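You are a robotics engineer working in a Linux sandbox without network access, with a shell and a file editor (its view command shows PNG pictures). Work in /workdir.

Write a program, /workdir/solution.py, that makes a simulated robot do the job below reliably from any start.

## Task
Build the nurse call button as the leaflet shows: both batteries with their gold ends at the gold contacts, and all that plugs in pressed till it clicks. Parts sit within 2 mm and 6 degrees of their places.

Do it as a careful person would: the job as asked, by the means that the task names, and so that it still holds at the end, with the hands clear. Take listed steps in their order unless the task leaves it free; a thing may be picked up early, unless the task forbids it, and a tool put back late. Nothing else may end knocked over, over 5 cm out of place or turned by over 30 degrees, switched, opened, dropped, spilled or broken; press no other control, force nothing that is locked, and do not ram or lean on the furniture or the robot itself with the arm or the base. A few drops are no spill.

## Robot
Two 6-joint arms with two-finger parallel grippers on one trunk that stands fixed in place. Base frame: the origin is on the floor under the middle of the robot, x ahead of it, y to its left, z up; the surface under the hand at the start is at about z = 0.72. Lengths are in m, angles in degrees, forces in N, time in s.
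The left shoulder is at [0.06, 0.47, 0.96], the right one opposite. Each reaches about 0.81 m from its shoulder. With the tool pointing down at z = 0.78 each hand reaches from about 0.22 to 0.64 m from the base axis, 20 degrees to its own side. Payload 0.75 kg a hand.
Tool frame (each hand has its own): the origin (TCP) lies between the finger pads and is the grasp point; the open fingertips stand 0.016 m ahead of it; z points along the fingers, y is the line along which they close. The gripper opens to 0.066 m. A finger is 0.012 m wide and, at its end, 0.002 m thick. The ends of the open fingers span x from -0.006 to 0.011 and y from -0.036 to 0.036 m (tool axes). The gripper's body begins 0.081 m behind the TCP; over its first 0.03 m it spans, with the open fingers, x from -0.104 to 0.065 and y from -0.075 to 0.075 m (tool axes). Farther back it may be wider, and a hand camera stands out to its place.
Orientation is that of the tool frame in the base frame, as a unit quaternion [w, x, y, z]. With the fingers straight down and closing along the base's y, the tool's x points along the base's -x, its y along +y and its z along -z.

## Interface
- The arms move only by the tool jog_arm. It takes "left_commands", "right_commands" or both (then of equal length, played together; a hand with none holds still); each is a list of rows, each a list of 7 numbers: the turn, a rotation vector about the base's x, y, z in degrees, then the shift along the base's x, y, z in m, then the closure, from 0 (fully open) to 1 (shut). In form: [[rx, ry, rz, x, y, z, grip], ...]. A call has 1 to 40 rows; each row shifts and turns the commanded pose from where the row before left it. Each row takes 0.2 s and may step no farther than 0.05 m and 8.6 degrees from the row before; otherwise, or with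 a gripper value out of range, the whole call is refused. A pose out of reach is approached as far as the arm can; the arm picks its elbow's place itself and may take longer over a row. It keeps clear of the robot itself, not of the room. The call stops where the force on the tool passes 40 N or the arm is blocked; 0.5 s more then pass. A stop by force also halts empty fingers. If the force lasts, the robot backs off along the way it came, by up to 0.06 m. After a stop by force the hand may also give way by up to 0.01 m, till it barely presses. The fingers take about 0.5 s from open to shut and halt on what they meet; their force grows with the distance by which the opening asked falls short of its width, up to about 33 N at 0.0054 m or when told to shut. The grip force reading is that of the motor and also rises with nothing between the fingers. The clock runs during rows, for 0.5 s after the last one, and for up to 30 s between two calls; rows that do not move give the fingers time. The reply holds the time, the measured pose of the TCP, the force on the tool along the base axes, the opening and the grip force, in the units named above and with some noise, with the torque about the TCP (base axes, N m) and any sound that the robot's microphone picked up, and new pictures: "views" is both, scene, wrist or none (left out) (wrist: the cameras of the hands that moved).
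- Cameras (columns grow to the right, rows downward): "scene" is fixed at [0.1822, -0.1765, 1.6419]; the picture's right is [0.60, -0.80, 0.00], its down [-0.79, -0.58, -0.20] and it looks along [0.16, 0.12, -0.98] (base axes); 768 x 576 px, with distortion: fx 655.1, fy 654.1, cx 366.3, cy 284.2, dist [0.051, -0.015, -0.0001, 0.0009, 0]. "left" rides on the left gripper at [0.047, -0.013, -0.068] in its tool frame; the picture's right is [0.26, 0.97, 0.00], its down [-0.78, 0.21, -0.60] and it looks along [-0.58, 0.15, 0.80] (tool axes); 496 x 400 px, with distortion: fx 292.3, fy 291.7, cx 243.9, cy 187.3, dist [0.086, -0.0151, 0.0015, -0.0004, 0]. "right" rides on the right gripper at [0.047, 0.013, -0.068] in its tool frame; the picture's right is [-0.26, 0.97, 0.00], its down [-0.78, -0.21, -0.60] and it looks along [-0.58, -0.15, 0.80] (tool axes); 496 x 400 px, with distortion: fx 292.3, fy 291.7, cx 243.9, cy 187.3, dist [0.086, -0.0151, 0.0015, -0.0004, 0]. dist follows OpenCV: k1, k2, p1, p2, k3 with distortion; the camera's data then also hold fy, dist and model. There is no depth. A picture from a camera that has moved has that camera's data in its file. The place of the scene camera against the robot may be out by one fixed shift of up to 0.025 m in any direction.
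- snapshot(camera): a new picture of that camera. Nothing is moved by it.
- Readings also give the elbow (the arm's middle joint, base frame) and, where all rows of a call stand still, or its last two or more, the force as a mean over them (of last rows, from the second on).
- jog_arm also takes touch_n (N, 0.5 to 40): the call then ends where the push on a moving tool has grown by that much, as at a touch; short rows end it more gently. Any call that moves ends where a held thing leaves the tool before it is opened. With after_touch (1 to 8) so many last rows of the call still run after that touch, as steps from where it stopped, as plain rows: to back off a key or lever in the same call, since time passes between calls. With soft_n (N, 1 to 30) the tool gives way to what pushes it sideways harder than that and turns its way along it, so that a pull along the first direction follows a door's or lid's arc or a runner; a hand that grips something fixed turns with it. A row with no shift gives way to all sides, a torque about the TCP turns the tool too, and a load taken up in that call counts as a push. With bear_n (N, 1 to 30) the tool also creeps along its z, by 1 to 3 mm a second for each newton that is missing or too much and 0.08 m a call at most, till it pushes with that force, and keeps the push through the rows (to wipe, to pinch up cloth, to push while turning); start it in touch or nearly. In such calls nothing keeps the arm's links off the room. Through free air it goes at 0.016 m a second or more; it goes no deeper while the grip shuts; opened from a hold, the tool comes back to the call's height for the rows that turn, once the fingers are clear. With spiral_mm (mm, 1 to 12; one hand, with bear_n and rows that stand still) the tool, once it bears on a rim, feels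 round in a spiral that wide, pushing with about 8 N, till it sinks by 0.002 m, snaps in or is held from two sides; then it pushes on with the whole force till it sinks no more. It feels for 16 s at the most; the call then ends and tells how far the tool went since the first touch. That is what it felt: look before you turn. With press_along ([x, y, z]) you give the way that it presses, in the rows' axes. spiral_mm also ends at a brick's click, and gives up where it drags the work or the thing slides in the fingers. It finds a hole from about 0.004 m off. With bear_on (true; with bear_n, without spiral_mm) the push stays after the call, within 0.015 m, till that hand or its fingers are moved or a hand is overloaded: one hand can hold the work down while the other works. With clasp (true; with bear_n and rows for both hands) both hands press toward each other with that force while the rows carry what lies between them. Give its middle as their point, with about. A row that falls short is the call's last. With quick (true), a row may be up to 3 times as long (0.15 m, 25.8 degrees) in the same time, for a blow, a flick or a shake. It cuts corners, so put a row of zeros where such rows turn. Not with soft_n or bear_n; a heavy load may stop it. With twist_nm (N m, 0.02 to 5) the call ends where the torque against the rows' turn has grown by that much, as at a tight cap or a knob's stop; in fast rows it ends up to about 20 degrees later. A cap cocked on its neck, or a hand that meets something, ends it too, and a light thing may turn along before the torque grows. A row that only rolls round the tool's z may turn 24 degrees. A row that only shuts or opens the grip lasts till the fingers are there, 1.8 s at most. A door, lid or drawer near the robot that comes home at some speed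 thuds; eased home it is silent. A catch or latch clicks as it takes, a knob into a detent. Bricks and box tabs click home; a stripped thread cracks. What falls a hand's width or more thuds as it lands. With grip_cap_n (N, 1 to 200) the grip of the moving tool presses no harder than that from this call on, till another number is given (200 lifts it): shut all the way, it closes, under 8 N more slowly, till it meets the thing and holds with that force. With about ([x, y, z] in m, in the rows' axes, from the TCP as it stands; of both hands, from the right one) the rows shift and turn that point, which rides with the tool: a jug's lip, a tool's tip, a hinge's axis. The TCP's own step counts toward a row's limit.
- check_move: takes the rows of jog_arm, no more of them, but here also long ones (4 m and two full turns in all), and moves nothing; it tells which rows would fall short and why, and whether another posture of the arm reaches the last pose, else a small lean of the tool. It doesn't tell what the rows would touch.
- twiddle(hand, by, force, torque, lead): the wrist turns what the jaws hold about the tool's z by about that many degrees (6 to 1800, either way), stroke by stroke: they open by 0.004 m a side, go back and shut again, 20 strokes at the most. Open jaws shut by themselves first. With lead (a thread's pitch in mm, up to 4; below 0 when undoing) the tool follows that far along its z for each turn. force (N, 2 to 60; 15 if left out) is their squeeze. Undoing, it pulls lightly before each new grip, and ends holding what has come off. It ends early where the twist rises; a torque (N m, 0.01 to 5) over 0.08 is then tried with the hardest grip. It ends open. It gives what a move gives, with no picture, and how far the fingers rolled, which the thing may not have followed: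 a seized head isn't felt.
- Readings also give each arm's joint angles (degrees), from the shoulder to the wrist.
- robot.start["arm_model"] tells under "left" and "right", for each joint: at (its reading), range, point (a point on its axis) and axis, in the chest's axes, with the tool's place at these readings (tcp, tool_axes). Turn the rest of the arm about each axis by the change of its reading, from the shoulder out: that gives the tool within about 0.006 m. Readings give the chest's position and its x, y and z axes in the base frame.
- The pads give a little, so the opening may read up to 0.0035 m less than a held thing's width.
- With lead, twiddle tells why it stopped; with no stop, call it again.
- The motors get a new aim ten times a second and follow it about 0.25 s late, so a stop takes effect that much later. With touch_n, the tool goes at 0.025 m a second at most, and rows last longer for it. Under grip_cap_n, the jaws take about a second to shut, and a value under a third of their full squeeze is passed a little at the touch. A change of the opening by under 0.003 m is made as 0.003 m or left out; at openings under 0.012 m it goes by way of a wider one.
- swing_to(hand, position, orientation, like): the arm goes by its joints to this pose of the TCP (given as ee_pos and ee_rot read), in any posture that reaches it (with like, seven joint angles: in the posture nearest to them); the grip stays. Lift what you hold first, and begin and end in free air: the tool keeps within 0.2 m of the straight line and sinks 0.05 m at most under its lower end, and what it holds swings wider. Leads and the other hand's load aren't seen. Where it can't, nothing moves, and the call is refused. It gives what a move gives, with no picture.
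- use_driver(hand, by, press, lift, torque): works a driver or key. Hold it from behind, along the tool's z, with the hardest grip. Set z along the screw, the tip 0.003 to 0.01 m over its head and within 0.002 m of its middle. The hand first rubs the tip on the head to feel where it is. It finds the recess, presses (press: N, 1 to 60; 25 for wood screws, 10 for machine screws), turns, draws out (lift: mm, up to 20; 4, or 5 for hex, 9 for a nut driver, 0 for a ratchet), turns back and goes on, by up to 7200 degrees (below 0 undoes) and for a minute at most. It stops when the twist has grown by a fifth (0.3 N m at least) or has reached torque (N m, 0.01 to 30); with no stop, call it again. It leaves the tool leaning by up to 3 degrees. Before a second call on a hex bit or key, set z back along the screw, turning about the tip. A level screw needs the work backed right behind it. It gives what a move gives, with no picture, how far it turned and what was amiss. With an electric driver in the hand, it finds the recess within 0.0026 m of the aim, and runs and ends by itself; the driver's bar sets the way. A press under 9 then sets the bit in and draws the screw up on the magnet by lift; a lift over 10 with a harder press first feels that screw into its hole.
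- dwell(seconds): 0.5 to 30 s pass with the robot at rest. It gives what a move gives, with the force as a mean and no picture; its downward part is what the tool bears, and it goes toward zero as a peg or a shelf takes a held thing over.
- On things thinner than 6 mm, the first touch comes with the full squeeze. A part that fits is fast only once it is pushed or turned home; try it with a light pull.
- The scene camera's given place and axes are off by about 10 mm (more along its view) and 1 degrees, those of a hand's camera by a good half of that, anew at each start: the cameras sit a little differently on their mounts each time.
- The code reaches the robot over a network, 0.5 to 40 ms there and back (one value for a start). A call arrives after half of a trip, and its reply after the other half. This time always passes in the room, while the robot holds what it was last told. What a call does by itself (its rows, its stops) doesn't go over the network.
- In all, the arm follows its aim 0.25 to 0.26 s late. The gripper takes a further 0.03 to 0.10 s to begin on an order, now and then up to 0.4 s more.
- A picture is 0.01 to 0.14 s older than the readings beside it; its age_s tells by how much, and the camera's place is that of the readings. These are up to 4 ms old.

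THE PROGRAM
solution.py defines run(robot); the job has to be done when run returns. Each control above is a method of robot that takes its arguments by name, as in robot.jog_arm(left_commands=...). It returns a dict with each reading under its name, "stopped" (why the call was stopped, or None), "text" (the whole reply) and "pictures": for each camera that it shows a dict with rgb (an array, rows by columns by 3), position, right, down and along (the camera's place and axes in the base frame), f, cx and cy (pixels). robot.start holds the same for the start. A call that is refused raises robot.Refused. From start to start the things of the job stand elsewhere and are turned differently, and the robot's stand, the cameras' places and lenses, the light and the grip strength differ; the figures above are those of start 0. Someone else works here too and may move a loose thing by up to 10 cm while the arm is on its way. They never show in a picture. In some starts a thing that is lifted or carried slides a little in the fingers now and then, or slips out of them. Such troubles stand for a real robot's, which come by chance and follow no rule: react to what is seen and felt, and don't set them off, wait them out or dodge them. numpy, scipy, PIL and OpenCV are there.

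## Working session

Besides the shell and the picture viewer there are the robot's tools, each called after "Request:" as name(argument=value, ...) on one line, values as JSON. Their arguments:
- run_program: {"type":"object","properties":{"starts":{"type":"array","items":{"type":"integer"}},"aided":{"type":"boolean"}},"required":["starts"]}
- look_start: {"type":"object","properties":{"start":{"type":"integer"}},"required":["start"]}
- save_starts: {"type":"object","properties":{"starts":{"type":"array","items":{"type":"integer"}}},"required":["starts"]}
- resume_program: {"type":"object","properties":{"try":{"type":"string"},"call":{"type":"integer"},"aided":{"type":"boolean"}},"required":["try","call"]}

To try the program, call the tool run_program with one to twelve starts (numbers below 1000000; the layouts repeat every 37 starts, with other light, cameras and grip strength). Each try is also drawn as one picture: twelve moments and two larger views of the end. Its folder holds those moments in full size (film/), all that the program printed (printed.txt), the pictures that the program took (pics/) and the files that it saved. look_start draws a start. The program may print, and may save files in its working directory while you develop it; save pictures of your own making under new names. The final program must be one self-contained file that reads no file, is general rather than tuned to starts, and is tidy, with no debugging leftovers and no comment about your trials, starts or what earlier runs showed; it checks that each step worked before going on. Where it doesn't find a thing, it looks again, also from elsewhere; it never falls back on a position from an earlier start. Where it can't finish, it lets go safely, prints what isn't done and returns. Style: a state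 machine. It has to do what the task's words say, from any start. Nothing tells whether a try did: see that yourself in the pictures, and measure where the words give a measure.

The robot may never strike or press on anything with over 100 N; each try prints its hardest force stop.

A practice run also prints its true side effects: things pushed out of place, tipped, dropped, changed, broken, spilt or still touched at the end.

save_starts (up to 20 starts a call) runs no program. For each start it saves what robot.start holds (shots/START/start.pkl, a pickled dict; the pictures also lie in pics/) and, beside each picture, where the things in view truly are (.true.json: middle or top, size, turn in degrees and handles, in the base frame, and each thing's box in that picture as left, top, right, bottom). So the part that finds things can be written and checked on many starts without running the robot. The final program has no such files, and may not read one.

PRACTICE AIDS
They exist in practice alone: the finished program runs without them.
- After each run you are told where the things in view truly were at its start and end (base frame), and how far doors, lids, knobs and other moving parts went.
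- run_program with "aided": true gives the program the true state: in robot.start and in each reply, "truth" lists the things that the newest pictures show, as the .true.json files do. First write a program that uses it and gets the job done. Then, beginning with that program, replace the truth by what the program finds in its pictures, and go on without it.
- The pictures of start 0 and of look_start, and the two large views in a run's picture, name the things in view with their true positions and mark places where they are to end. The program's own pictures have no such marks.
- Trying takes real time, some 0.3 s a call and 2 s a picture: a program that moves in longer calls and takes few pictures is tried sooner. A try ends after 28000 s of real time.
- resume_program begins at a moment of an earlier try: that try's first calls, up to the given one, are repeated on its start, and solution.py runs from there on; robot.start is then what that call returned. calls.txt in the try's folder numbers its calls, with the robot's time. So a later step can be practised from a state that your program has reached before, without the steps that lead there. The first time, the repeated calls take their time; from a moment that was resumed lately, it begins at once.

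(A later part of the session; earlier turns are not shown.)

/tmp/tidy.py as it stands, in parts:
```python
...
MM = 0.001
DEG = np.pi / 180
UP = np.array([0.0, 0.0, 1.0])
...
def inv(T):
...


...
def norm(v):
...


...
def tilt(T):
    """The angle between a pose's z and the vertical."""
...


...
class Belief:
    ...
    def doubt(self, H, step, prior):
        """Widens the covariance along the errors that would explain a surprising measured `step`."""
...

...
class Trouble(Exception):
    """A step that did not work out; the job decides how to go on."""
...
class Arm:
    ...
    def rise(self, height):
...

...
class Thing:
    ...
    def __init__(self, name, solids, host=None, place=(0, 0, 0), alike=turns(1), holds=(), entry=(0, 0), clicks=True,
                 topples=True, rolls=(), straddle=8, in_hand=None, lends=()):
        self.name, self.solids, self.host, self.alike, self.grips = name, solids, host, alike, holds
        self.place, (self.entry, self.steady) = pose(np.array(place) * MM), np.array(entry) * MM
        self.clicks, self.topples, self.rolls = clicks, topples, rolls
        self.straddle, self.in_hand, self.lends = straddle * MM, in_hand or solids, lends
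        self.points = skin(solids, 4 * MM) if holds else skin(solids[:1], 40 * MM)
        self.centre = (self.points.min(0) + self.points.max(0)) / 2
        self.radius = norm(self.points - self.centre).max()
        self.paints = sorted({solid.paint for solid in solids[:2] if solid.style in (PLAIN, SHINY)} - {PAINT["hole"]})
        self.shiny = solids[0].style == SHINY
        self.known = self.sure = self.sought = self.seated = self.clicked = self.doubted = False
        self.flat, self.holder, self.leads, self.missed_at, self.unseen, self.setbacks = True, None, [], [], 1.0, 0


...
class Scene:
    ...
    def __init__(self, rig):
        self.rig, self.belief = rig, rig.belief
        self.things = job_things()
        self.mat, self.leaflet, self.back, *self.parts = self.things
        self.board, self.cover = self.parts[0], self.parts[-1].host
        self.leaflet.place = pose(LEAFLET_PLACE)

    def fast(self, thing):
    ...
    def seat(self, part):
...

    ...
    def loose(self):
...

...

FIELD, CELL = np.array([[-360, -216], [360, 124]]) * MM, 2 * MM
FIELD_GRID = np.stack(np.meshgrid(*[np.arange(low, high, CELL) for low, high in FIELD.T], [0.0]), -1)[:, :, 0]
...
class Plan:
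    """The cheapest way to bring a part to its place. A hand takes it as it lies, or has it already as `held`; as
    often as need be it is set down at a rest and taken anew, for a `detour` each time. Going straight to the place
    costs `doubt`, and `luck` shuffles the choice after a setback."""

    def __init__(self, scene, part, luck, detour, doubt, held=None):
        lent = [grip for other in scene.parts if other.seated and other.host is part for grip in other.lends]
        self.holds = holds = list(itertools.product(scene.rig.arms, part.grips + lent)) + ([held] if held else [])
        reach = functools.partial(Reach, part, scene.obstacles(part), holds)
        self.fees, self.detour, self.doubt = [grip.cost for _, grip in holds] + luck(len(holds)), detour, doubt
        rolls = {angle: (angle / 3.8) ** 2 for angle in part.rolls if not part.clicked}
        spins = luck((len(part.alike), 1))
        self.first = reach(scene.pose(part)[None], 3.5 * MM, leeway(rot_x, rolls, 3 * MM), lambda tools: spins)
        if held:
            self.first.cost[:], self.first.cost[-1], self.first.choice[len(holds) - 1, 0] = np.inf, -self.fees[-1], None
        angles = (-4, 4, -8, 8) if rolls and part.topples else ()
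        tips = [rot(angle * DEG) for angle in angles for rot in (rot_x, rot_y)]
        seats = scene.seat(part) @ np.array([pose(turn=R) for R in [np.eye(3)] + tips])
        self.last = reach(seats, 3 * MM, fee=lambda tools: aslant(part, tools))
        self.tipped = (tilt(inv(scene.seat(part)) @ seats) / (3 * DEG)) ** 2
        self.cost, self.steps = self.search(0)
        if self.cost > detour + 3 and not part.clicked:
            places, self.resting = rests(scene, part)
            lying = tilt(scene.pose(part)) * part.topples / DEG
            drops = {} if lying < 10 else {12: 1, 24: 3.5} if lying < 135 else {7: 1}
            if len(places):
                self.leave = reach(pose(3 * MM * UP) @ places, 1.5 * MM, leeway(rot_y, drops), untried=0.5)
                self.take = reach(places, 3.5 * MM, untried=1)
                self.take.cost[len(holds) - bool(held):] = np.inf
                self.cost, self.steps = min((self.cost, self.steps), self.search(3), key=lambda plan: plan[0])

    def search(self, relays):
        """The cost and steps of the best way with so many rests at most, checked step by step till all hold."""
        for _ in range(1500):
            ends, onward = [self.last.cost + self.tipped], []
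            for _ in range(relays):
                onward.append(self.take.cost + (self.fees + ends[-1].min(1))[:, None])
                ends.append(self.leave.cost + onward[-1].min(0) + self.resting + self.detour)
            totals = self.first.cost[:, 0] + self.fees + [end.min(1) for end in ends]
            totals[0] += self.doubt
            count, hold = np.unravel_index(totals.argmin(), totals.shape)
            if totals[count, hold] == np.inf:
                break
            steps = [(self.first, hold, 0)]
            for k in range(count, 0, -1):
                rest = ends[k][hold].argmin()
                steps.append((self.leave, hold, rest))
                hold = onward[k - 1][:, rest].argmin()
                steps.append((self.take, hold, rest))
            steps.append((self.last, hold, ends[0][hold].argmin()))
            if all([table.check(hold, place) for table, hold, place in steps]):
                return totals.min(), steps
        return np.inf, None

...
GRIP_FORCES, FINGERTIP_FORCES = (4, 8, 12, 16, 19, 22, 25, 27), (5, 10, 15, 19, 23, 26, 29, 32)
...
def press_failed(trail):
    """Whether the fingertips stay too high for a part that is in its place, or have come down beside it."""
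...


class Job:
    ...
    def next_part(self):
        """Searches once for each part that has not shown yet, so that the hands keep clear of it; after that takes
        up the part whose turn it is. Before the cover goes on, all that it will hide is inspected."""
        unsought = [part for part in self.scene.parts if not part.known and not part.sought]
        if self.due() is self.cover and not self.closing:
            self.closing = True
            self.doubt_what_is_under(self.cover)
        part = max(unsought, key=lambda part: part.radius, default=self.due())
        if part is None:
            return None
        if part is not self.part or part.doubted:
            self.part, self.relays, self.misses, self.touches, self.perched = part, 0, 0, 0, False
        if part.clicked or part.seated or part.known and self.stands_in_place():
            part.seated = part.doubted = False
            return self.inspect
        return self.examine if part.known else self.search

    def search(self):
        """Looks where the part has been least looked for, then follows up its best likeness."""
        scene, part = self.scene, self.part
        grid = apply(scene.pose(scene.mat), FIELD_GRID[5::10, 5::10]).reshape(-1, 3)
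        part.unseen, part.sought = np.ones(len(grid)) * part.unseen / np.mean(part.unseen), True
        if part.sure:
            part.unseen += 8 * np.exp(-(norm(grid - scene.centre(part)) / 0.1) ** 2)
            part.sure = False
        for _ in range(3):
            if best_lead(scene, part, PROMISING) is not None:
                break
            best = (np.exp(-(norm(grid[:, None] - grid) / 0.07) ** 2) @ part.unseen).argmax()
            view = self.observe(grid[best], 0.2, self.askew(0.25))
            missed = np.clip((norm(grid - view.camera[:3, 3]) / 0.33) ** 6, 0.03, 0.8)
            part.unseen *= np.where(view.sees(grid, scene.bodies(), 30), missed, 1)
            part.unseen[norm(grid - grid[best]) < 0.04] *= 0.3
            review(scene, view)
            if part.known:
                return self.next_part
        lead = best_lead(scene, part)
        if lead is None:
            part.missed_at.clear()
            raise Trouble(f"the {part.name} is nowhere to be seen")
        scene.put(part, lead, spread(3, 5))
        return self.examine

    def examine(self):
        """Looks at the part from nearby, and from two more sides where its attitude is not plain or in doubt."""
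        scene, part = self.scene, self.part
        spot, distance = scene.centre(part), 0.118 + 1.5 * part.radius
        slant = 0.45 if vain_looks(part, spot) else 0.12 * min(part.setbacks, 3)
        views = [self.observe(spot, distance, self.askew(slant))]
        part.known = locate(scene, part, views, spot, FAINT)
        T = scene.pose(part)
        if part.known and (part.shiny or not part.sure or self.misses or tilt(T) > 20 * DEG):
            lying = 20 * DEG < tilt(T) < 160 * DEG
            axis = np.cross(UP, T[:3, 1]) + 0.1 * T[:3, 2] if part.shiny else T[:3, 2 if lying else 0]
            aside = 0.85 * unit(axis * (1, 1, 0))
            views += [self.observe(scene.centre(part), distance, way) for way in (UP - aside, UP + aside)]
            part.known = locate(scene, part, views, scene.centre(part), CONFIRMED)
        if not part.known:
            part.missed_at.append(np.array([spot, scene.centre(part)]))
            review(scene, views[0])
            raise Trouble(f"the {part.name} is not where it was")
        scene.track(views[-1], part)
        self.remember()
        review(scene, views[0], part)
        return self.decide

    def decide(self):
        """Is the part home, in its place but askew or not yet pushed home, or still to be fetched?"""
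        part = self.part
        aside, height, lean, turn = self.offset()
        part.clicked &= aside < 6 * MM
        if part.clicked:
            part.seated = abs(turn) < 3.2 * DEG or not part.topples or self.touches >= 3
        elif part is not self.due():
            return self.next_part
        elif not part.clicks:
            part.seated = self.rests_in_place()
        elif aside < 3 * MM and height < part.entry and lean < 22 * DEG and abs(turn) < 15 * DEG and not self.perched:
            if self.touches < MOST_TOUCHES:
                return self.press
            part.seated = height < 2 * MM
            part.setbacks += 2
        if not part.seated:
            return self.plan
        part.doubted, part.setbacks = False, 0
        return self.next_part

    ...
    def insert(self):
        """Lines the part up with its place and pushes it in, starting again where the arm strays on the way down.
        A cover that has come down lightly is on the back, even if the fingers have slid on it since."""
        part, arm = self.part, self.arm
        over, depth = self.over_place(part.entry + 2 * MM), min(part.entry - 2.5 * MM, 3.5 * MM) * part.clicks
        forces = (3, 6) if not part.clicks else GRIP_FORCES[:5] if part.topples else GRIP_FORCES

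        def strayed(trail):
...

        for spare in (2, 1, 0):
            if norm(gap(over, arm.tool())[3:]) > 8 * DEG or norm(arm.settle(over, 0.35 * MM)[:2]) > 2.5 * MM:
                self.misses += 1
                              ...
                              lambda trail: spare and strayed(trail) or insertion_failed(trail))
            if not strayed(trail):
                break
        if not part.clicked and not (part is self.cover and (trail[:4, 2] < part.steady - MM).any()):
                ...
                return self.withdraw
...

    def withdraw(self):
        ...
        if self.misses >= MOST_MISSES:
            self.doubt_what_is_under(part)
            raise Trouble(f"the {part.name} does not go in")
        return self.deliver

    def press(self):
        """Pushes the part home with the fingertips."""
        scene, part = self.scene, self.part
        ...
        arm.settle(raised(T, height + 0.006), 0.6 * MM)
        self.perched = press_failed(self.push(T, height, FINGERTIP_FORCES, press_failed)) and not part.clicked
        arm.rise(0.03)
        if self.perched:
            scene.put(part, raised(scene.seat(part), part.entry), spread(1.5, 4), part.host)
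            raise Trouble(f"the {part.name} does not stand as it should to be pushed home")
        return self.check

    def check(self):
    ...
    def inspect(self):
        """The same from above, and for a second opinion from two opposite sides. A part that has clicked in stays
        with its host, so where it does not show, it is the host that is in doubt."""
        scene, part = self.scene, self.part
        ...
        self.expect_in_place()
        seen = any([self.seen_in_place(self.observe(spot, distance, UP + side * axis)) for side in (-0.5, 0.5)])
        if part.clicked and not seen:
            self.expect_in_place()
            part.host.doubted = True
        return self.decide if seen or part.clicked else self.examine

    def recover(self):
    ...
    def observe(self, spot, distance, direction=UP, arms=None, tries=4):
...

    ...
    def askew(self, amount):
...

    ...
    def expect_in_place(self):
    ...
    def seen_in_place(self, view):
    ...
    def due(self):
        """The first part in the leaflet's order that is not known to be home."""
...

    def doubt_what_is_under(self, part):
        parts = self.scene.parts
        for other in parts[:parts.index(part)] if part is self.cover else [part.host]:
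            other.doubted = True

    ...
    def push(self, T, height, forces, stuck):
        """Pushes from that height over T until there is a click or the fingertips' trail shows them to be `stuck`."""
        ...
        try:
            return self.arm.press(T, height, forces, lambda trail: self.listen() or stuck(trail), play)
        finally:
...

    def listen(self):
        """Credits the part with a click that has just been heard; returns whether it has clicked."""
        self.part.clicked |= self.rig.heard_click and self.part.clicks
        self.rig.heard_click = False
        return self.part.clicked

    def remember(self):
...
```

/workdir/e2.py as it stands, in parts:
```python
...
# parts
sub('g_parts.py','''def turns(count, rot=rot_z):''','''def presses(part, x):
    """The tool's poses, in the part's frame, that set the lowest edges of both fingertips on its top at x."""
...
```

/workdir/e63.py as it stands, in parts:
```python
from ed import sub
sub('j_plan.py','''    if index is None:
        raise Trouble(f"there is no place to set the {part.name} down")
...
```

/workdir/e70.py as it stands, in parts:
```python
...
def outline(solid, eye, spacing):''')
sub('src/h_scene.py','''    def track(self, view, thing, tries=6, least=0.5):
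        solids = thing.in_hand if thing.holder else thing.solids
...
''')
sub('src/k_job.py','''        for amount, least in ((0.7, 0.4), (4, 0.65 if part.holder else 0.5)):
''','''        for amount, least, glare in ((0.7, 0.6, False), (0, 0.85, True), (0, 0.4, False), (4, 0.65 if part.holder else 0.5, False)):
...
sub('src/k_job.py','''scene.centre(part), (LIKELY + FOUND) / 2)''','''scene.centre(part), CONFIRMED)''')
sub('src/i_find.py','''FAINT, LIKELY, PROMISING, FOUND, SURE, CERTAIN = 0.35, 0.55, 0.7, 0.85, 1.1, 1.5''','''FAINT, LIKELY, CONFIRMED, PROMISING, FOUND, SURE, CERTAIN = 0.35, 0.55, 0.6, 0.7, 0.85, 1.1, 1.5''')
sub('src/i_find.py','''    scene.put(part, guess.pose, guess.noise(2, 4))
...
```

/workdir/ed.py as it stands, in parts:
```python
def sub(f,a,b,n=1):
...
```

```bash
cd /workdir && cat > e25.py <<'E'
from ed import sub
sub('i_find.py','[[-360, -216], [360, 124]]','[[-400, -216], [400, 124]]')
sub('g_parts.py','''        self.known = self.sure = self.sought = self.seated = self.clicked = self.doubted = False
        self.flat, self.holder, self.leads, self.missed_at, self.unseen, self.setbacks = True, None, [], [], 1.0, 0
''','''        self.known = self.sure = self.sought = self.seated = self.clicked = self.shaken = self.doubted = False
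        self.flat, self.holder, self.unseen, self.setbacks = True, None, 1.0, 0
        self.leads, self.missed_at, self.failed_arms = [], [], []
''')
sub('h_scene.py','''        self.board, self.cover = self.parts[0], self.parts[-1].host
''','''        self.board, self.cover = self.parts[0], self.parts[-1].host
        self.plugs = [part for part in self.parts if part.host is self.board]
''')
sub('j_plan.py','''        self.tipped = (tilt(inv(scene.seat(part)) @ seats) / (3 * DEG)) ** 2
''','''        self.risk = (tilt(inv(scene.seat(part)) @ seats) / (3 * DEG)) ** 2
        self.risk = self.risk + [[5 * part.failed_arms.count(arm)] for arm, _ in holds]
''')
sub('j_plan.py','[self.last.cost + self.tipped]','[self.last.cost + self.risk]')
sub('j_plan.py','''costs `doubt`, and `luck` shuffles the choice after a setback."""''','''costs `doubt`, an arm that has failed there costs extra, and `luck` shuffles the choice after a setback."""''')
sub('k_job.py','''            view = self.observe(grid[best], 0.2, self.askew(0.25))
''','''            part.unseen[norm(grid - grid[best]) < 0.04] *= 0.3
            view = self.observe(grid[best], 0.2, self.askew(0.25))
''')
sub('k_job.py','''missed, 1)
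            part.unseen[norm(grid - grid[best]) < 0.04] *= 0.3
''','''missed, 1)
''')
sub('k_job.py','''        if not part.known:
            part.missed_at.append(''','''        if not part.known:
            part.clicked = False
            part.missed_at.append(''')
sub('k_job.py','''        part.clicked &= aside < 6 * MM
        if part.clicked:
''','''        part.clicked &= aside < 6 * MM and lean < 45 * DEG
        part.shaken &= part.clicked
        if part.shaken and self.touches < 2:
            return self.press
        if part.clicked:
''')
sub('k_job.py','''        for spare in (2, 1, 0):
''','''        for plug in self.scene.plugs if part in self.scene.plugs else ():
            plug.shaken = plug.clicked and plug is not part
        for spare in (2, 1, 0):
''')
sub('k_job.py','''        """Lines the part up with its place and pushes it in, starting again where the arm strays on the way down.
        A cover that has come down lightly is on the back, even if the fingers have slid on it since."""''',
'''        """Lines the part up with its place and pushes it in, starting again where the arm strays on the way down.
        Pushing at one plug may shake the others loose. A cover that has come down lightly is on the back, even if
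        the fingers have slid on it since."""''')
sub('k_job.py','''            self.doubt_what_is_under(part)
            raise Trouble''','''            part.failed_arms.append(arm)
            self.doubt_what_went_before(part)
            raise Trouble''')
sub('k_job.py','self.doubt_what_is_under(self.cover)','self.doubt_what_went_before(self.cover)')
sub('k_job.py','''    def doubt_what_is_under(self, part):
        parts = self.scene.parts
        for other in parts[:parts.index(part)] if part is self.cover else [part.host]:
''','''    def doubt_what_went_before(self, part):
        parts = self.scene.parts
        for other in [self.cover] if part.host is self.cover else parts[:parts.index(part)]:
''')
sub('k_job.py','''        """Pushes the part home with the fingertips."""''','''        """Pushes the part home with the fingertips, for the first time or again after it has been shaken."""''')
sub('k_job.py','''        self.perched = press_failed(self.push(T, height, FINGERTIP_FORCES, press_failed)) and not part.clicked
        arm.rise(0.03)
''','''        failed = press_failed(self.push(T, height, FINGERTIP_FORCES[:6 if part.shaken else None], press_failed))
        self.perched, part.shaken = failed and not part.clicked, failed and part.shaken
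        arm.rise(0.03)
''')
sub('k_job.py','''does not stand as it should to be pushed home")
        return self.check
''','''does not stand as it should to be pushed home")
        return self.examine if part.shaken else self.check
''')
sub('k_job.py','''A part that has clicked in stays
        with its host, so where it does not show, it is the host that is in doubt."""''','''A part that has clicked in goes
        with its host, so where it does not show, a host that is in doubt is seen to first."""''')
sub('k_job.py','''        seen = any([self.seen_in_place(self.observe(spot, distance, UP + side * axis)) for side in (-0.5, 0.5)])
        if part.clicked and not seen:
            self.expect_in_place()
            part.host.doubted = True
        return self.decide if seen or part.clicked else self.examine
''','''        if any([self.seen_in_place(self.observe(spot, distance, UP + side * axis)) for side in (-0.5, 0.5)]):
            return self.decide
        if part.clicked and self.due() is part.host:
            part.seated = part.doubted = True
            return self.next_part
        return self.examine
''')
sub('k_job.py','lambda trail: self.listen() or stuck(trail), play)','lambda trail: self.rig.heard_click or stuck(trail), play)')
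sub('k_job.py','''        """Credits the part with a click that has just been heard; returns whether it has clicked."""
        self.part.clicked |= self.rig.heard_click and self.part.clicks
        self.rig.heard_click = False
        return self.part.clicked
''','''        """Credits the part with a click that has just been heard."""
        self.part.clicked |= self.rig.heard_click and self.part.clicks
        self.rig.heard_click = False
''')
E
python e25.py && ./build.sh && cat src/[a-y]_*.py > /tmp/tidy.py && python lint.py /tmp/tidy.py; cat build.sh probe6.py; sed -n 1,40p sm.py
```

```text
built
unused names ['_', '__init__']
unused attrs []
undefined []
  local unused __init__ {'row'}
120 0
130 0
140 0
#!/bin/bash
cd /workdir; cat src/[a-y]_*.py devlog.py "$@" > solution.py; python -m py_compile solution.py && echo built

AM={'left': {'point': [[0.06, 0.47, -0.048], [0.06, 0.47, 0.0], [0.06, 0.47, 0.0], [0.1786, 0.3004, 0.2252], [0.2932, 0.1364, 0.2238], [0.3505, 0.0545, 0.2231], [0.3492, 0.0563, 0.1184]]}, 'right': {'point': [[0.06, -0.47, -0.0481], [0.06, -0.47, 0.0], [0.06, -0.47, 0.0], [0.1123, -0.4436, 0.3002], [0.2907, -0.3536, 0.2906], [0.3798, -0.3085, 0.2858], [0.3779, -0.3096, 0.1811]]}}
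LAST='key'
def run(robot):
    s=robot.start; builtins.print(sorted(s))
    s.setdefault('arm_model',AM); s['pictures']=dict(s.get('pictures') or {})
    for c in ('left','right'): s['pictures'][c]=robot.snapshot(camera=c)['pictures'][c]
    job=Job(robot); sc=job.scene
    for a in job.rig.arms: a.anchor(parking(a))
    old=job.find_board
    def fb():
        n=old()
        for p in sc.parts:
            if p.name!=LAST:
                sc.put(p,sc.seat(p),spread(.5,.5),p.host); p.seated=p.known=True; p.clicked=p.clicks
        job.closing=True
        return n
    job.find_board=fb
    try: job.run()
    except Exception: log(traceback.format_exc()); builtins.print('CRASH',traceback.format_exc()[-300:])
    dump()
import sys,re
# compact summary of a run
for run in sys.argv[1:]:
    print('=====',run); L=open(f'runs/{run}/log.txt').read().split('\n'); line=''; push=[]
    for l in L:
        m=re.match(r'\s*(\d+) (-|==) (\w+) (circuit board|\w+) (\w+) #(\d+)',l)
        if push and 'push' not in l and '#' not in l[:12]: line+=' ['+' '.join(push)+']'; push=[]
        if m:
            st=m[3]
            if st=='next_part':
                if line: print(line)
                line=''
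            elif not line: line=f'{m[1]}s #{m[6]} {m[4]}: {st[:4]}'
            elif st in('pick','press'): line+=f' {st}({m[5][0]})'
            elif st not in('decide','plan','deliver','approach','recover'): line+=' '+st[:4]
        elif 'push' in l and re.match(r'\s*\d+\s+push',l):
            v=re.findall(r'-?\d+\.\d*',l); push.append('%.1f'%float(v[2]))
        elif 'snap' in l[:30]: push.append('*')
        elif 'stopped' in l[:25] or 'out of reach' in l: push.append('STOP:'+l[8:70].strip())
        elif 'PRINT' in l: line+=' <<'+l.split('PRINT')[1].replace('Setback: ','').strip().replace('the ','')[:44]+'>>'
        elif 'Error' in l or 'calls ' in l: line+=' '+l
    print(line)
```

```bash
cd /workdir && cat > e26.py <<'E'
from ed import sub
sub('k_job.py','''        if part.clicked and self.due() is part.host:
            part.seated = part.doubted = True
            return self.next_part
''','''        if part.clicked and (self.due() is part.host or not part.setbacks):
            part.seated = part.doubted = part.host.doubted = True
            raise Trouble(f"the {part.name} does not show in its place")
''')
sub('k_job.py','a host that is in doubt is seen to first','the host is inspected first')
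sub('k_job.py','''            if not strayed(trail):
''','''            if part.clicked or not strayed(trail):
''')
E
python e26.py && ./build.sh && cat src/[a-y]_*.py > /tmp/tidy.py && python lint.py /tmp/tidy.py; rm -rf src_v25; cp -r src src_v25
```

```text
built
unused names ['_', '__init__']
unused attrs []
undefined []
  local unused __init__ {'row'}
120 0
130 0
140 0
```

Request:
run_program(starts=[221,258,255,256,225,229,254,249], aided=true)

```text
start 221: the program ran to its end; ended at 1104 s after 580 calls; force stops 0; side effects: none; picture: runs/049_start221/film.png
truly, at the start (base frame, m): circuit board middle [0.495, 0.2, 0.741], turned -90.0 degrees; signal lamp middle [0.352, 0.173, 0.736], turned 100.0 degrees; round buzzer middle [0.405, 0.07, 0.735], turned 55.0 degrees; push switch middle [0.397, 0.111, 0.736], turned -124.0 degrees; radio module middle [0.428, 0.244, 0.735], turned -137.0 degrees; battery cell middle [0.44, -0.204, 0.736], turned -159.0 degrees; battery cell middle [0.34, -0.133, 0.736], turned -119.0 degrees; call unit cover middle [0.312, 0.049, 0.742], turned -108.0 degrees; round call key middle [0.265, -0.256, 0.733], turned -122.0 degrees; lamp lens middle [0.344, -0.181, 0.737], turned 83.0 degrees; purple work board middle [0.41, 0.015, 0.728], turned -90.0 degrees; call unit back middle [0.46, 0.015, 0.739], turned -90.0 degrees; call button leaflet middle [0.645, 0.015, 0.853], turned -90.0 degrees
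truly, at the end (base frame, m): call unit cover middle [0.459, 0.016, 0.748], turned -90.0 degrees; round call key middle [0.459, 0.028, 0.764], turned -1.0 degrees; lamp lens middle [0.459, 0.08, 0.764], turned -23.0 degrees
The call button is built.
calls 580 pics 120 real 1720 cpu 245 setbacks 0

start 258: the program ran to its end; ended at 1039 s after 538 calls; force stops 0; side effects: none; picture: runs/049_start258/film.png
truly, at the start (base frame, m): circuit board middle [0.495, 0.2, 0.741], turned -90.0 degrees; signal lamp middle [0.352, 0.173, 0.736], turned 100.0 degrees; round buzzer middle [0.405, 0.07, 0.735], turned 55.0 degrees; push switch middle [0.397, 0.111, 0.736], turned -124.0 degrees; radio module middle [0.428, 0.244, 0.735], turned -137.0 degrees; battery cell middle [0.44, -0.204, 0.736], turned -159.0 degrees; battery cell middle [0.34, -0.133, 0.736], turned -119.0 degrees; call unit cover middle [0.312, 0.049, 0.742], turned -108.0 degrees; round call key middle [0.265, -0.256, 0.733], turned -122.0 degrees; lamp lens middle [0.344, -0.181, 0.737], turned 83.0 degrees; purple work board middle [0.41, 0.015, 0.728], turned -90.0 degrees; call unit back middle [0.46, 0.015, 0.739], turned -90.0 degrees; call button leaflet middle [0.645, 0.015, 0.853], turned -90.0 degrees
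truly, at the end (base frame, m): call unit cover middle [0.459, 0.016, 0.748], turned -90.0 degrees; round call key middle [0.459, 0.028, 0.764], turned -22.0 degrees; lamp lens middle [0.459, 0.08, 0.764], turned 54.0 degrees
The call button is built.
calls 538 pics 115 real 1614 cpu 194 setbacks 0

start 255: the program ran to its end; ended at 1531 s after 678 calls; force stops 0; side effects: none; picture: runs/049_start255/film.png
truly, at the start (base frame, m): circuit board middle [0.495, 0.05, 0.741], turned -90.0 degrees; signal lamp middle [0.478, -0.023, 0.736], turned -140.0 degrees; round buzzer middle [0.402, -0.061, 0.735], turned 54.0 degrees; push switch middle [0.431, 0.007, 0.736], turned -13.0 degrees; radio module middle [0.267, 0.039, 0.726], turned -52.0 degrees; battery cell middle [0.456, -0.322, 0.736], turned -1.0 degrees; battery cell middle [0.418, -0.378, 0.736], turned -161.0 degrees; call unit cover middle [0.34, -0.135, 0.742], turned -90.0 degrees; round call key middle [0.264, -0.092, 0.733], turned -79.0 degrees; lamp lens middle [0.435, -0.273, 0.737], turned 154.0 degrees; purple work board middle [0.41, -0.135, 0.728], turned -90.0 degrees; call unit back middle [0.46, -0.135, 0.739], turned -90.0 degrees; call button leaflet middle [0.645, -0.135, 0.853], turned -90.0 degrees
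truly, at the end (base frame, m): call unit cover middle [0.459, -0.136, 0.748], turned -90.0 degrees; round call key middle [0.459, -0.124, 0.764], turned -110.0 degrees; lamp lens middle [0.459, -0.072, 0.764], turned -101.0 degrees; purple work board middle [0.41, -0.135, 0.728], turned -90.0 degrees; call unit back middle [0.459, -0.136, 0.739], turned -90.0 degrees
The call button is built.
calls 678 pics 153 real 2205 cpu 435 setbacks 2

start 256: the program ran to its end; ended at 1450 s after 672 calls; force stops 0; side effects: none; picture: runs/049_start256/film.png
truly, at the start (base frame, m): circuit board middle [0.595, 0.1, 0.741], turned -90.0 degrees; signal lamp middle [0.516, 0.112, 0.736], turned -3.0 degrees; round buzzer middle [0.459, -0.087, 0.735], turned 8.0 degrees; push switch middle [0.498, -0.122, 0.736], turned -174.0 degrees; radio module middle [0.417, 0.177, 0.735], turned -157.0 degrees; battery cell middle [0.473, -0.313, 0.736], turned -33.0 degrees; battery cell middle [0.544, -0.218, 0.736], turned 86.0 degrees; call unit cover middle [0.44, 0.026, 0.742], turned 107.0 degrees; round call key middle [0.387, -0.149, 0.737], turned 149.0 degrees; lamp lens middle [0.36, -0.126, 0.729], turned -89.0 degrees; purple work board middle [0.51, -0.085, 0.728], turned -90.0 degrees; call unit back middle [0.56, -0.085, 0.739], turned -90.0 degrees; call button leaflet middle [0.745, -0.085, 0.853], turned -90.0 degrees
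truly, at the end (base frame, m): circuit board middle [0.56, -0.057, 0.743], turned -90.0 degrees; push switch middle [0.56, -0.074, 0.748], turned -179.0 degrees; radio module middle [0.555, -0.097, 0.747], turned 87.0 degrees; battery cell middle [0.572, -0.139, 0.745], turned -90.0 degrees; battery cell middle [0.547, -0.139, 0.745], turned -90.0 degrees; call unit cover middle [0.56, -0.086, 0.748], turned -90.0 degrees; round call key middle [0.56, -0.074, 0.764], turned -16.0 degrees; lamp lens middle [0.559, -0.022, 0.764], turned -28.0 degrees
The call button is built.
calls 672 pics 151 real 2124 cpu 376 setbacks 3

start 225: the program ran to its end; ended at 1107 s after 592 calls; force stops 0; side effects: none; picture: runs/049_start225/film.png
truly, at the start (base frame, m): circuit board middle [0.545, 0.15, 0.741], turned -90.0 degrees; signal lamp middle [0.561, 0.008, 0.736], turned -53.0 degrees; round buzzer middle [0.442, 0.076, 0.735], turned 48.0 degrees; push switch middle [0.456, -0.06, 0.736], turned 11.0 degrees; radio module middle [0.352, 0.249, 0.735], turned -158.0 degrees; battery cell middle [0.531, -0.282, 0.736], turned -151.0 degrees; battery cell middle [0.331, -0.222, 0.736], turned 132.0 degrees; call unit cover middle [0.39, -0.035, 0.742], turned -90.0 degrees; round call key middle [0.324, -0.337, 0.733], turned -108.0 degrees; lamp lens middle [0.454, -0.1, 0.737], turned -102.0 degrees; purple work board middle [0.46, -0.035, 0.728], turned -90.0 degrees; call unit back middle [0.51, -0.035, 0.739], turned -90.0 degrees; call button leaflet middle [0.695, -0.035, 0.853], turned -90.0 degrees
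truly, at the end (base frame, m): circuit board middle [0.509, -0.007, 0.743], turned -90.0 degrees; push switch middle [0.509, -0.024, 0.748], turned 0.0 degrees; radio module middle [0.504, -0.047, 0.747], turned -91.0 degrees; call unit cover middle [0.509, -0.036, 0.748], turned -90.0 degrees; round call key middle [0.509, -0.024, 0.764], turned 77.0 degrees; lamp lens middle [0.509, 0.028, 0.764], turned 13.0 degrees
The call button is built.
calls 592 pics 117 real 1789 cpu 236 setbacks 1

start 229: the program ran to its end; ended at 1398 s after 673 calls; force stops 0; side effects: none; picture: runs/049_start229/film.png
truly, at the start (base frame, m): circuit board middle [0.595, 0.2, 0.741], turned -90.0 degrees; signal lamp middle [0.388, 0.337, 0.726], turned -130.0 degrees; round buzzer middle [0.492, 0.127, 0.735], turned -124.0 degrees; push switch middle [0.505, 0.169, 0.736], turned 130.0 degrees; radio module middle [0.361, 0.253, 0.726], turned 12.0 degrees; battery cell middle [0.532, -0.12, 0.736], turned -138.0 degrees; battery cell middle [0.385, -0.215, 0.736], turned 15.0 degrees; call unit cover middle [0.44, 0.015, 0.742], turned -90.0 degrees; round call key middle [0.566, -0.223, 0.737], turned 75.0 degrees; lamp lens middle [0.377, 0.044, 0.737], turned 95.0 degrees; purple work board middle [0.51, 0.015, 0.728], turned -90.0 degrees; call unit back middle [0.56, 0.015, 0.739], turned -90.0 degrees; call button leaflet middle [0.745, 0.015, 0.853], turned -90.0 degrees
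truly, at the end (base frame, m): call unit cover middle [0.56, 0.014, 0.748], turned -90.0 degrees; round call key middle [0.56, 0.026, 0.764], turned 89.0 degrees; lamp lens middle [0.56, 0.078, 0.764], turned -4.0 degrees
The call button is built.
calls 673 pics 134 real 2161 cpu 300 setbacks 3

start 254: the program ran to its end; ended at 1870 s after 980 calls; force stops 1, the hardest at 42 N; side effects: none; picture: runs/049_start254/film.png
truly, at the start (base frame, m): circuit board middle [0.595, 0.15, 0.741], turned -90.0 degrees; signal lamp middle [0.572, 0.075, 0.736], turned 155.0 degrees; round buzzer middle [0.504, 0.126, 0.735], turned 98.0 degrees; push switch middle [0.51, 0.155, 0.736], turned -90.0 degrees; radio module middle [0.355, 0.136, 0.726], turned 2.0 degrees; battery cell middle [0.56, -0.212, 0.736], turned 48.0 degrees; battery cell middle [0.502, -0.237, 0.736], turned 139.0 degrees; call unit cover middle [0.427, -0.02, 0.742], turned -60.0 degrees; round call key middle [0.365, -0.305, 0.733], turned -108.0 degrees; lamp lens middle [0.399, -0.144, 0.737], turned -145.0 degrees; purple work board middle [0.51, -0.035, 0.728], turned -90.0 degrees; call unit back middle [0.56, -0.035, 0.739], turned -90.0 degrees
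truly, at the end (base frame, m): circuit board middle [0.561, -0.006, 0.743], turned -90.0 degrees; push switch middle [0.561, -0.023, 0.748], turned 179.0 degrees; radio module middle [0.556, -0.046, 0.747], turned -91.0 degrees; call unit cover middle [0.561, -0.034, 0.748], turned -90.0 degrees; round call key middle [0.561, -0.022, 0.764], turned 103.0 degrees; lamp lens middle [0.561, 0.03, 0.764], turned -160.0 degrees
The call button is built.
calls 980 pics 198 real 2559 cpu 357 setbacks 5

start 249: the program ran to its end; ended at 1364 s after 693 calls; force stops 0; side effects: none; picture: runs/049_start249/film.png
truly, at the start (base frame, m): circuit board middle [0.595, 0.25, 0.741], turned -90.0 degrees; signal lamp middle [0.387, 0.395, 0.727], turned -163.0 degrees; round buzzer middle [0.461, 0.252, 0.735], turned 25.0 degrees; push switch middle [0.51, 0.255, 0.736], turned -90.0 degrees; radio module middle [0.5, 0.322, 0.735], turned 159.0 degrees; battery cell middle [0.52, -0.123, 0.736], turned 44.0 degrees; battery cell middle [0.383, -0.105, 0.736], turned -31.0 degrees; call unit cover middle [0.429, 0.114, 0.742], turned 64.0 degrees; round call key middle [0.6, -0.163, 0.737], turned 90.0 degrees; lamp lens middle [0.482, -0.03, 0.737], turned 170.0 degrees; purple work board middle [0.51, 0.065, 0.728], turned -90.0 degrees; call unit back middle [0.56, 0.065, 0.739], turned -90.0 degrees
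truly, at the end (base frame, m): call unit cover middle [0.56, 0.066, 0.748], turned -90.0 degrees; round call key middle [0.56, 0.078, 0.764], turned 135.0 degrees; lamp lens middle [0.56, 0.13, 0.764], turned -157.0 degrees
The call button is built.
calls 693 pics 143 real 2089 cpu 284 setbacks 0
```

```bash
cd /workdir && export OMP_NUM_THREADS=1; R=$(ls runs | grep ^049); python t79.py $R; python sm.py $R | grep -E "=====|(buzzer|lamp|radio|switch): insp|STOP|<<" | cut -c1-260
```

```text
049_start221 [....] i:cir i:buz [0...] i:lam [00..] i:rad [000.] i:swi [0000] i:bat i:bat [.000] p:buz [0.00] p:lam [00.0] p:rad [000.] [0000] i:cov i:len i:key
049_start225 [....] i:cir i:buz [0...] i:lam [00..] i:rad [11..] [110.] i:swi [111.] [1110] i:bat i:bat [.110] p:buz [0.10] p:lam [00.0] p:rad [000.] [0000] i:cov i:len p:len i:key
049_start229 [....] i:cir i:buz [0...] i:lam [1...] [10..] i:rad p:rad [101.] i:swi [1011] i:bat [1010] p:bat i:bat [.010] p:buz [0.10] p:lam [00.0] p:rad [000.] [0000] i:cov p:cov i:len i:key
049_start249 [....] i:cir i:buz [0...] i:lam [00..] i:rad [001.] i:swi [0010] i:bat p:bat i:bat p:bat [.010] p:buz [0.10] p:lam [00.0] p:rad [000.] [0000] i:cov p:cov i:len p:len i:key
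049_start254 [....] i:cir i:buz [1...] i:lam [....] p:lam [.0..] i:rad [.00.] i:swi [200.] [2000] i:bat p:bat i:bat [.000] [2000] [.000] p:buz p:buz [2.00] p:lam [20.0] p:rad [200.] [2000] i:cov p:cov i:len i:len p:len i:len p:len i:key
049_start255 [....] i:cir i:buz [0...] i:lam [1...] [10..] i:rad [100.] i:swi [1000] i:bat i:bat [.000] p:buz [0.00] p:lam [00.0] p:rad [000.] [0000] i:cov i:cov i:len i:key
049_start256 [....] i:cir i:buz [0...] i:lam [00..] i:rad [11..] [110.] i:swi [1100] i:bat i:bat [.100] p:buz [0.00] p:lam [00.0] p:rad [000.] [0000] i:cov i:len p:len i:key
049_start258 [....] i:cir i:buz [0...] i:lam [00..] i:rad [000.] i:swi [0000] i:bat i:bat [.000] p:buz [0.00] p:lam [00.0] p:rad [000.] [0000] i:cov p:cov i:len i:key
===== 049_start221
640s #302 buzzer: insp press(l) [1.5 0.2 0.1 -0.2 -0.2 -0.4 0.2] chec
668s #322 lamp: insp press(l) [-0.0 -1.0 -1.2 -1.6 -1.6 -1.8 -0.9] chec
698s #343 radio: insp press(l) [0.8 0.5 0.1 -0.2 -0.2 -0.3 0.6] chec pick(l) stra chec
768s #387 switch: insp
1096s #579 key: fini <<The call button is built.>> 1104 calls 580 pics 120 real 1720 cpu 245 setbacks 0
===== 049_start225
736s #368 buzzer: insp press(r) [2.4 1.6 1.1 0.6 0.6 0.3 1.0] chec
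772s #390 lamp: insp press(r) [3.5 -0.5 -2.0 -2.1 -2.3 -2.6 -2.6 STOP:#409 stopped in row 3 (left hand): the held thing left the too] <<left arm was stopped.>>
810s #410 lamp: insp
813s #414 radio: insp press(l) [1.3 0.6 0.4 0.3 0.2 0.1 0.9] chec
850s #435 switch: insp
1101s #591 key: fini <<The call button is built.>> 1107 calls 592 pics 117 real 1789 cpu 236 setbacks 1
===== 049_start229
937s #406 buzzer: insp press(r) [2.2 1.9 1.7 1.6 1.5 1.4 1.7] chec
975s #428 lamp: insp press(l) [1.2 -1.6 -2.1 -1.9 -1.9 -2.1 -1.9 STOP:#447 stopped in row 1 (left hand): the held thing left the too] <<left arm was stopped.>>
1008s #448 lamp: insp
1012s #452 radio: insp press(l) [2.6 2.1 1.8 1.2 1.0 0.7 1.6] chec <<no hand can take radio as it lies.>>
1060s #480 radio: insp <<no hand can take radio as it lies.>>
1062s #482 radio: insp
1064s #484 switch: insp
1390s #672 key: fini <<The call button is built.>> 1398 calls 673 pics 134 real 2161 cpu 300 setbacks 3
===== 049_start249
957s #433 buzzer: insp press(l) [1.7 1.4 0.9 0.8 0.6 0.6 1.4] chec
984s #452 lamp: insp press(l) [1.3 0.4 0.3 0.2 0.1 0.1 0.5] chec
1016s #471 radio: insp press(l) [3.4 2.6 1.8 1.5 1.4 1.3 1.9] chec
1045s #494 switch: insp
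1356s #692 key: fini <<The call button is built.>> 1364 calls 693 pics 143 real 2089 cpu 284 setbacks 0
===== 049_start254
172s #27 radio: sear exam <<radio is not where it was.>>
415s #128 lamp: exam pick(l) inse [5.6 5.4] [6.2 5.3 4.7 2.6 2.2 2.4] chec insp press(l) [3.9 2.9 2.3 * -2.2 -1.8 STOP:#197 stopped in row 3 (left hand): the held thing left the too] <<left arm was stopped.>>
508s #198 lamp: insp
951s #451 buzzer: insp <<buzzer does not show in its place.>>
987s #461 buzzer: insp press(r) [-0.0 -1.4 -2.6 -3.6 -3.7 -3.9 STOP:#487 stopped in row 3 (left hand): the held thing left the too] <<left arm was stopped.>>
1060s #488 buzzer: insp press(l) [1.3 -0.1 -0.6 -1.3 -1.6 -1.8 -0.9] chec insp
1098s #519 lamp: insp press(l) [1.0 -0.1 -0.4 -1.2 -1.3 -1.5 -0.9] chec
1120s #536 radio: insp press(l) [8.4 1.5 1.1 0.9 0.8 0.8 1.1] chec
1162s #561 switch: insp
1284s #637 lens: exam pick(r) set_ [2.3 -0.5] exam pick(l) inse [0.5 -1.8 -2.2 -6.5 -6.0] with inse [2.8 -3.7 -3.8 -4.2 -3.7] chec insp press(l) [4.7 4.0 3.5 3.1 -1.7 -2.0 -1.9 -2.1 STOP:#749 stopped in row 4 (left hand): the force on the tool passe 2.8] chec 
1862s #979 key: fini <<The call button is built.>> 1870 calls 980 pics 198 real 2559 cpu 357 setbacks 5
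===== 049_start255
183s #27 radio: sear exam <<radio is not where it was.>>
556s #175 radio: sear exam <<radio is not where it was.>>
1179s #443 buzzer: insp press(r) [1.9 0.8 0.8 0.6 0.6 0.6 0.8] chec
1209s #465 lamp: insp press(r) [5.7 0.9 0.5 0.3 0.3 0.3 0.6] chec
1246s #489 radio: insp press(r) [2.6 -0.1 -0.3 -0.3 -0.5 -0.5 0.0] chec
1275s #509 switch: insp
1525s #677 key: fini <<The call button is built.>> 1531 calls 678 pics 153 real 2205 cpu 435 setbacks 2
===== 049_start256
541s #176 radio: exam <<radio is not where it was.>>
579s #184 radio: sear exam <<radio is not where it was.>>
1009s #400 buzzer: insp press(r) [2.6 1.5 0.7 0.4 0.3 0.1 1.3] chec
1039s #425 lamp: insp press(r) [1.2 0.2 -0.7 -1.2 -1.5 -1.8 -1.0 STOP:#444 stopped in row 3 (right hand): the held thing left the to] <<right arm was stopped.>>
1072s #445 lamp: insp
1077s #449 radio: insp press(r) [0.7 0.1 -0.4 -0.5 -0.6 -0.7 0.2] chec
1099s #467 switch: insp
1444s #671 key: fini <<The call button is built.>> 1450 calls 672 pics 151 real 2124 cpu 376 setbacks 3
===== 049_start258
580s #274 buzzer: insp press(l) [1.6 0.2 -0.1 -0.3 -0.3 -0.4 0.3] chec
606s #293 lamp: insp press(l) [0.6 -0.0 -0.3 -0.4 -0.5 -0.4 -0.0] chec
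632s #311 radio: insp press(l) [0.9 0.2 0.1 -0.1 -0.0 -0.2 0.4] chec
666s #331 switch: insp
1032s #537 key: fini <<The call button is built.>> 1038 calls 538 pics 115 real 1614 cpu 194 setbacks 0
```

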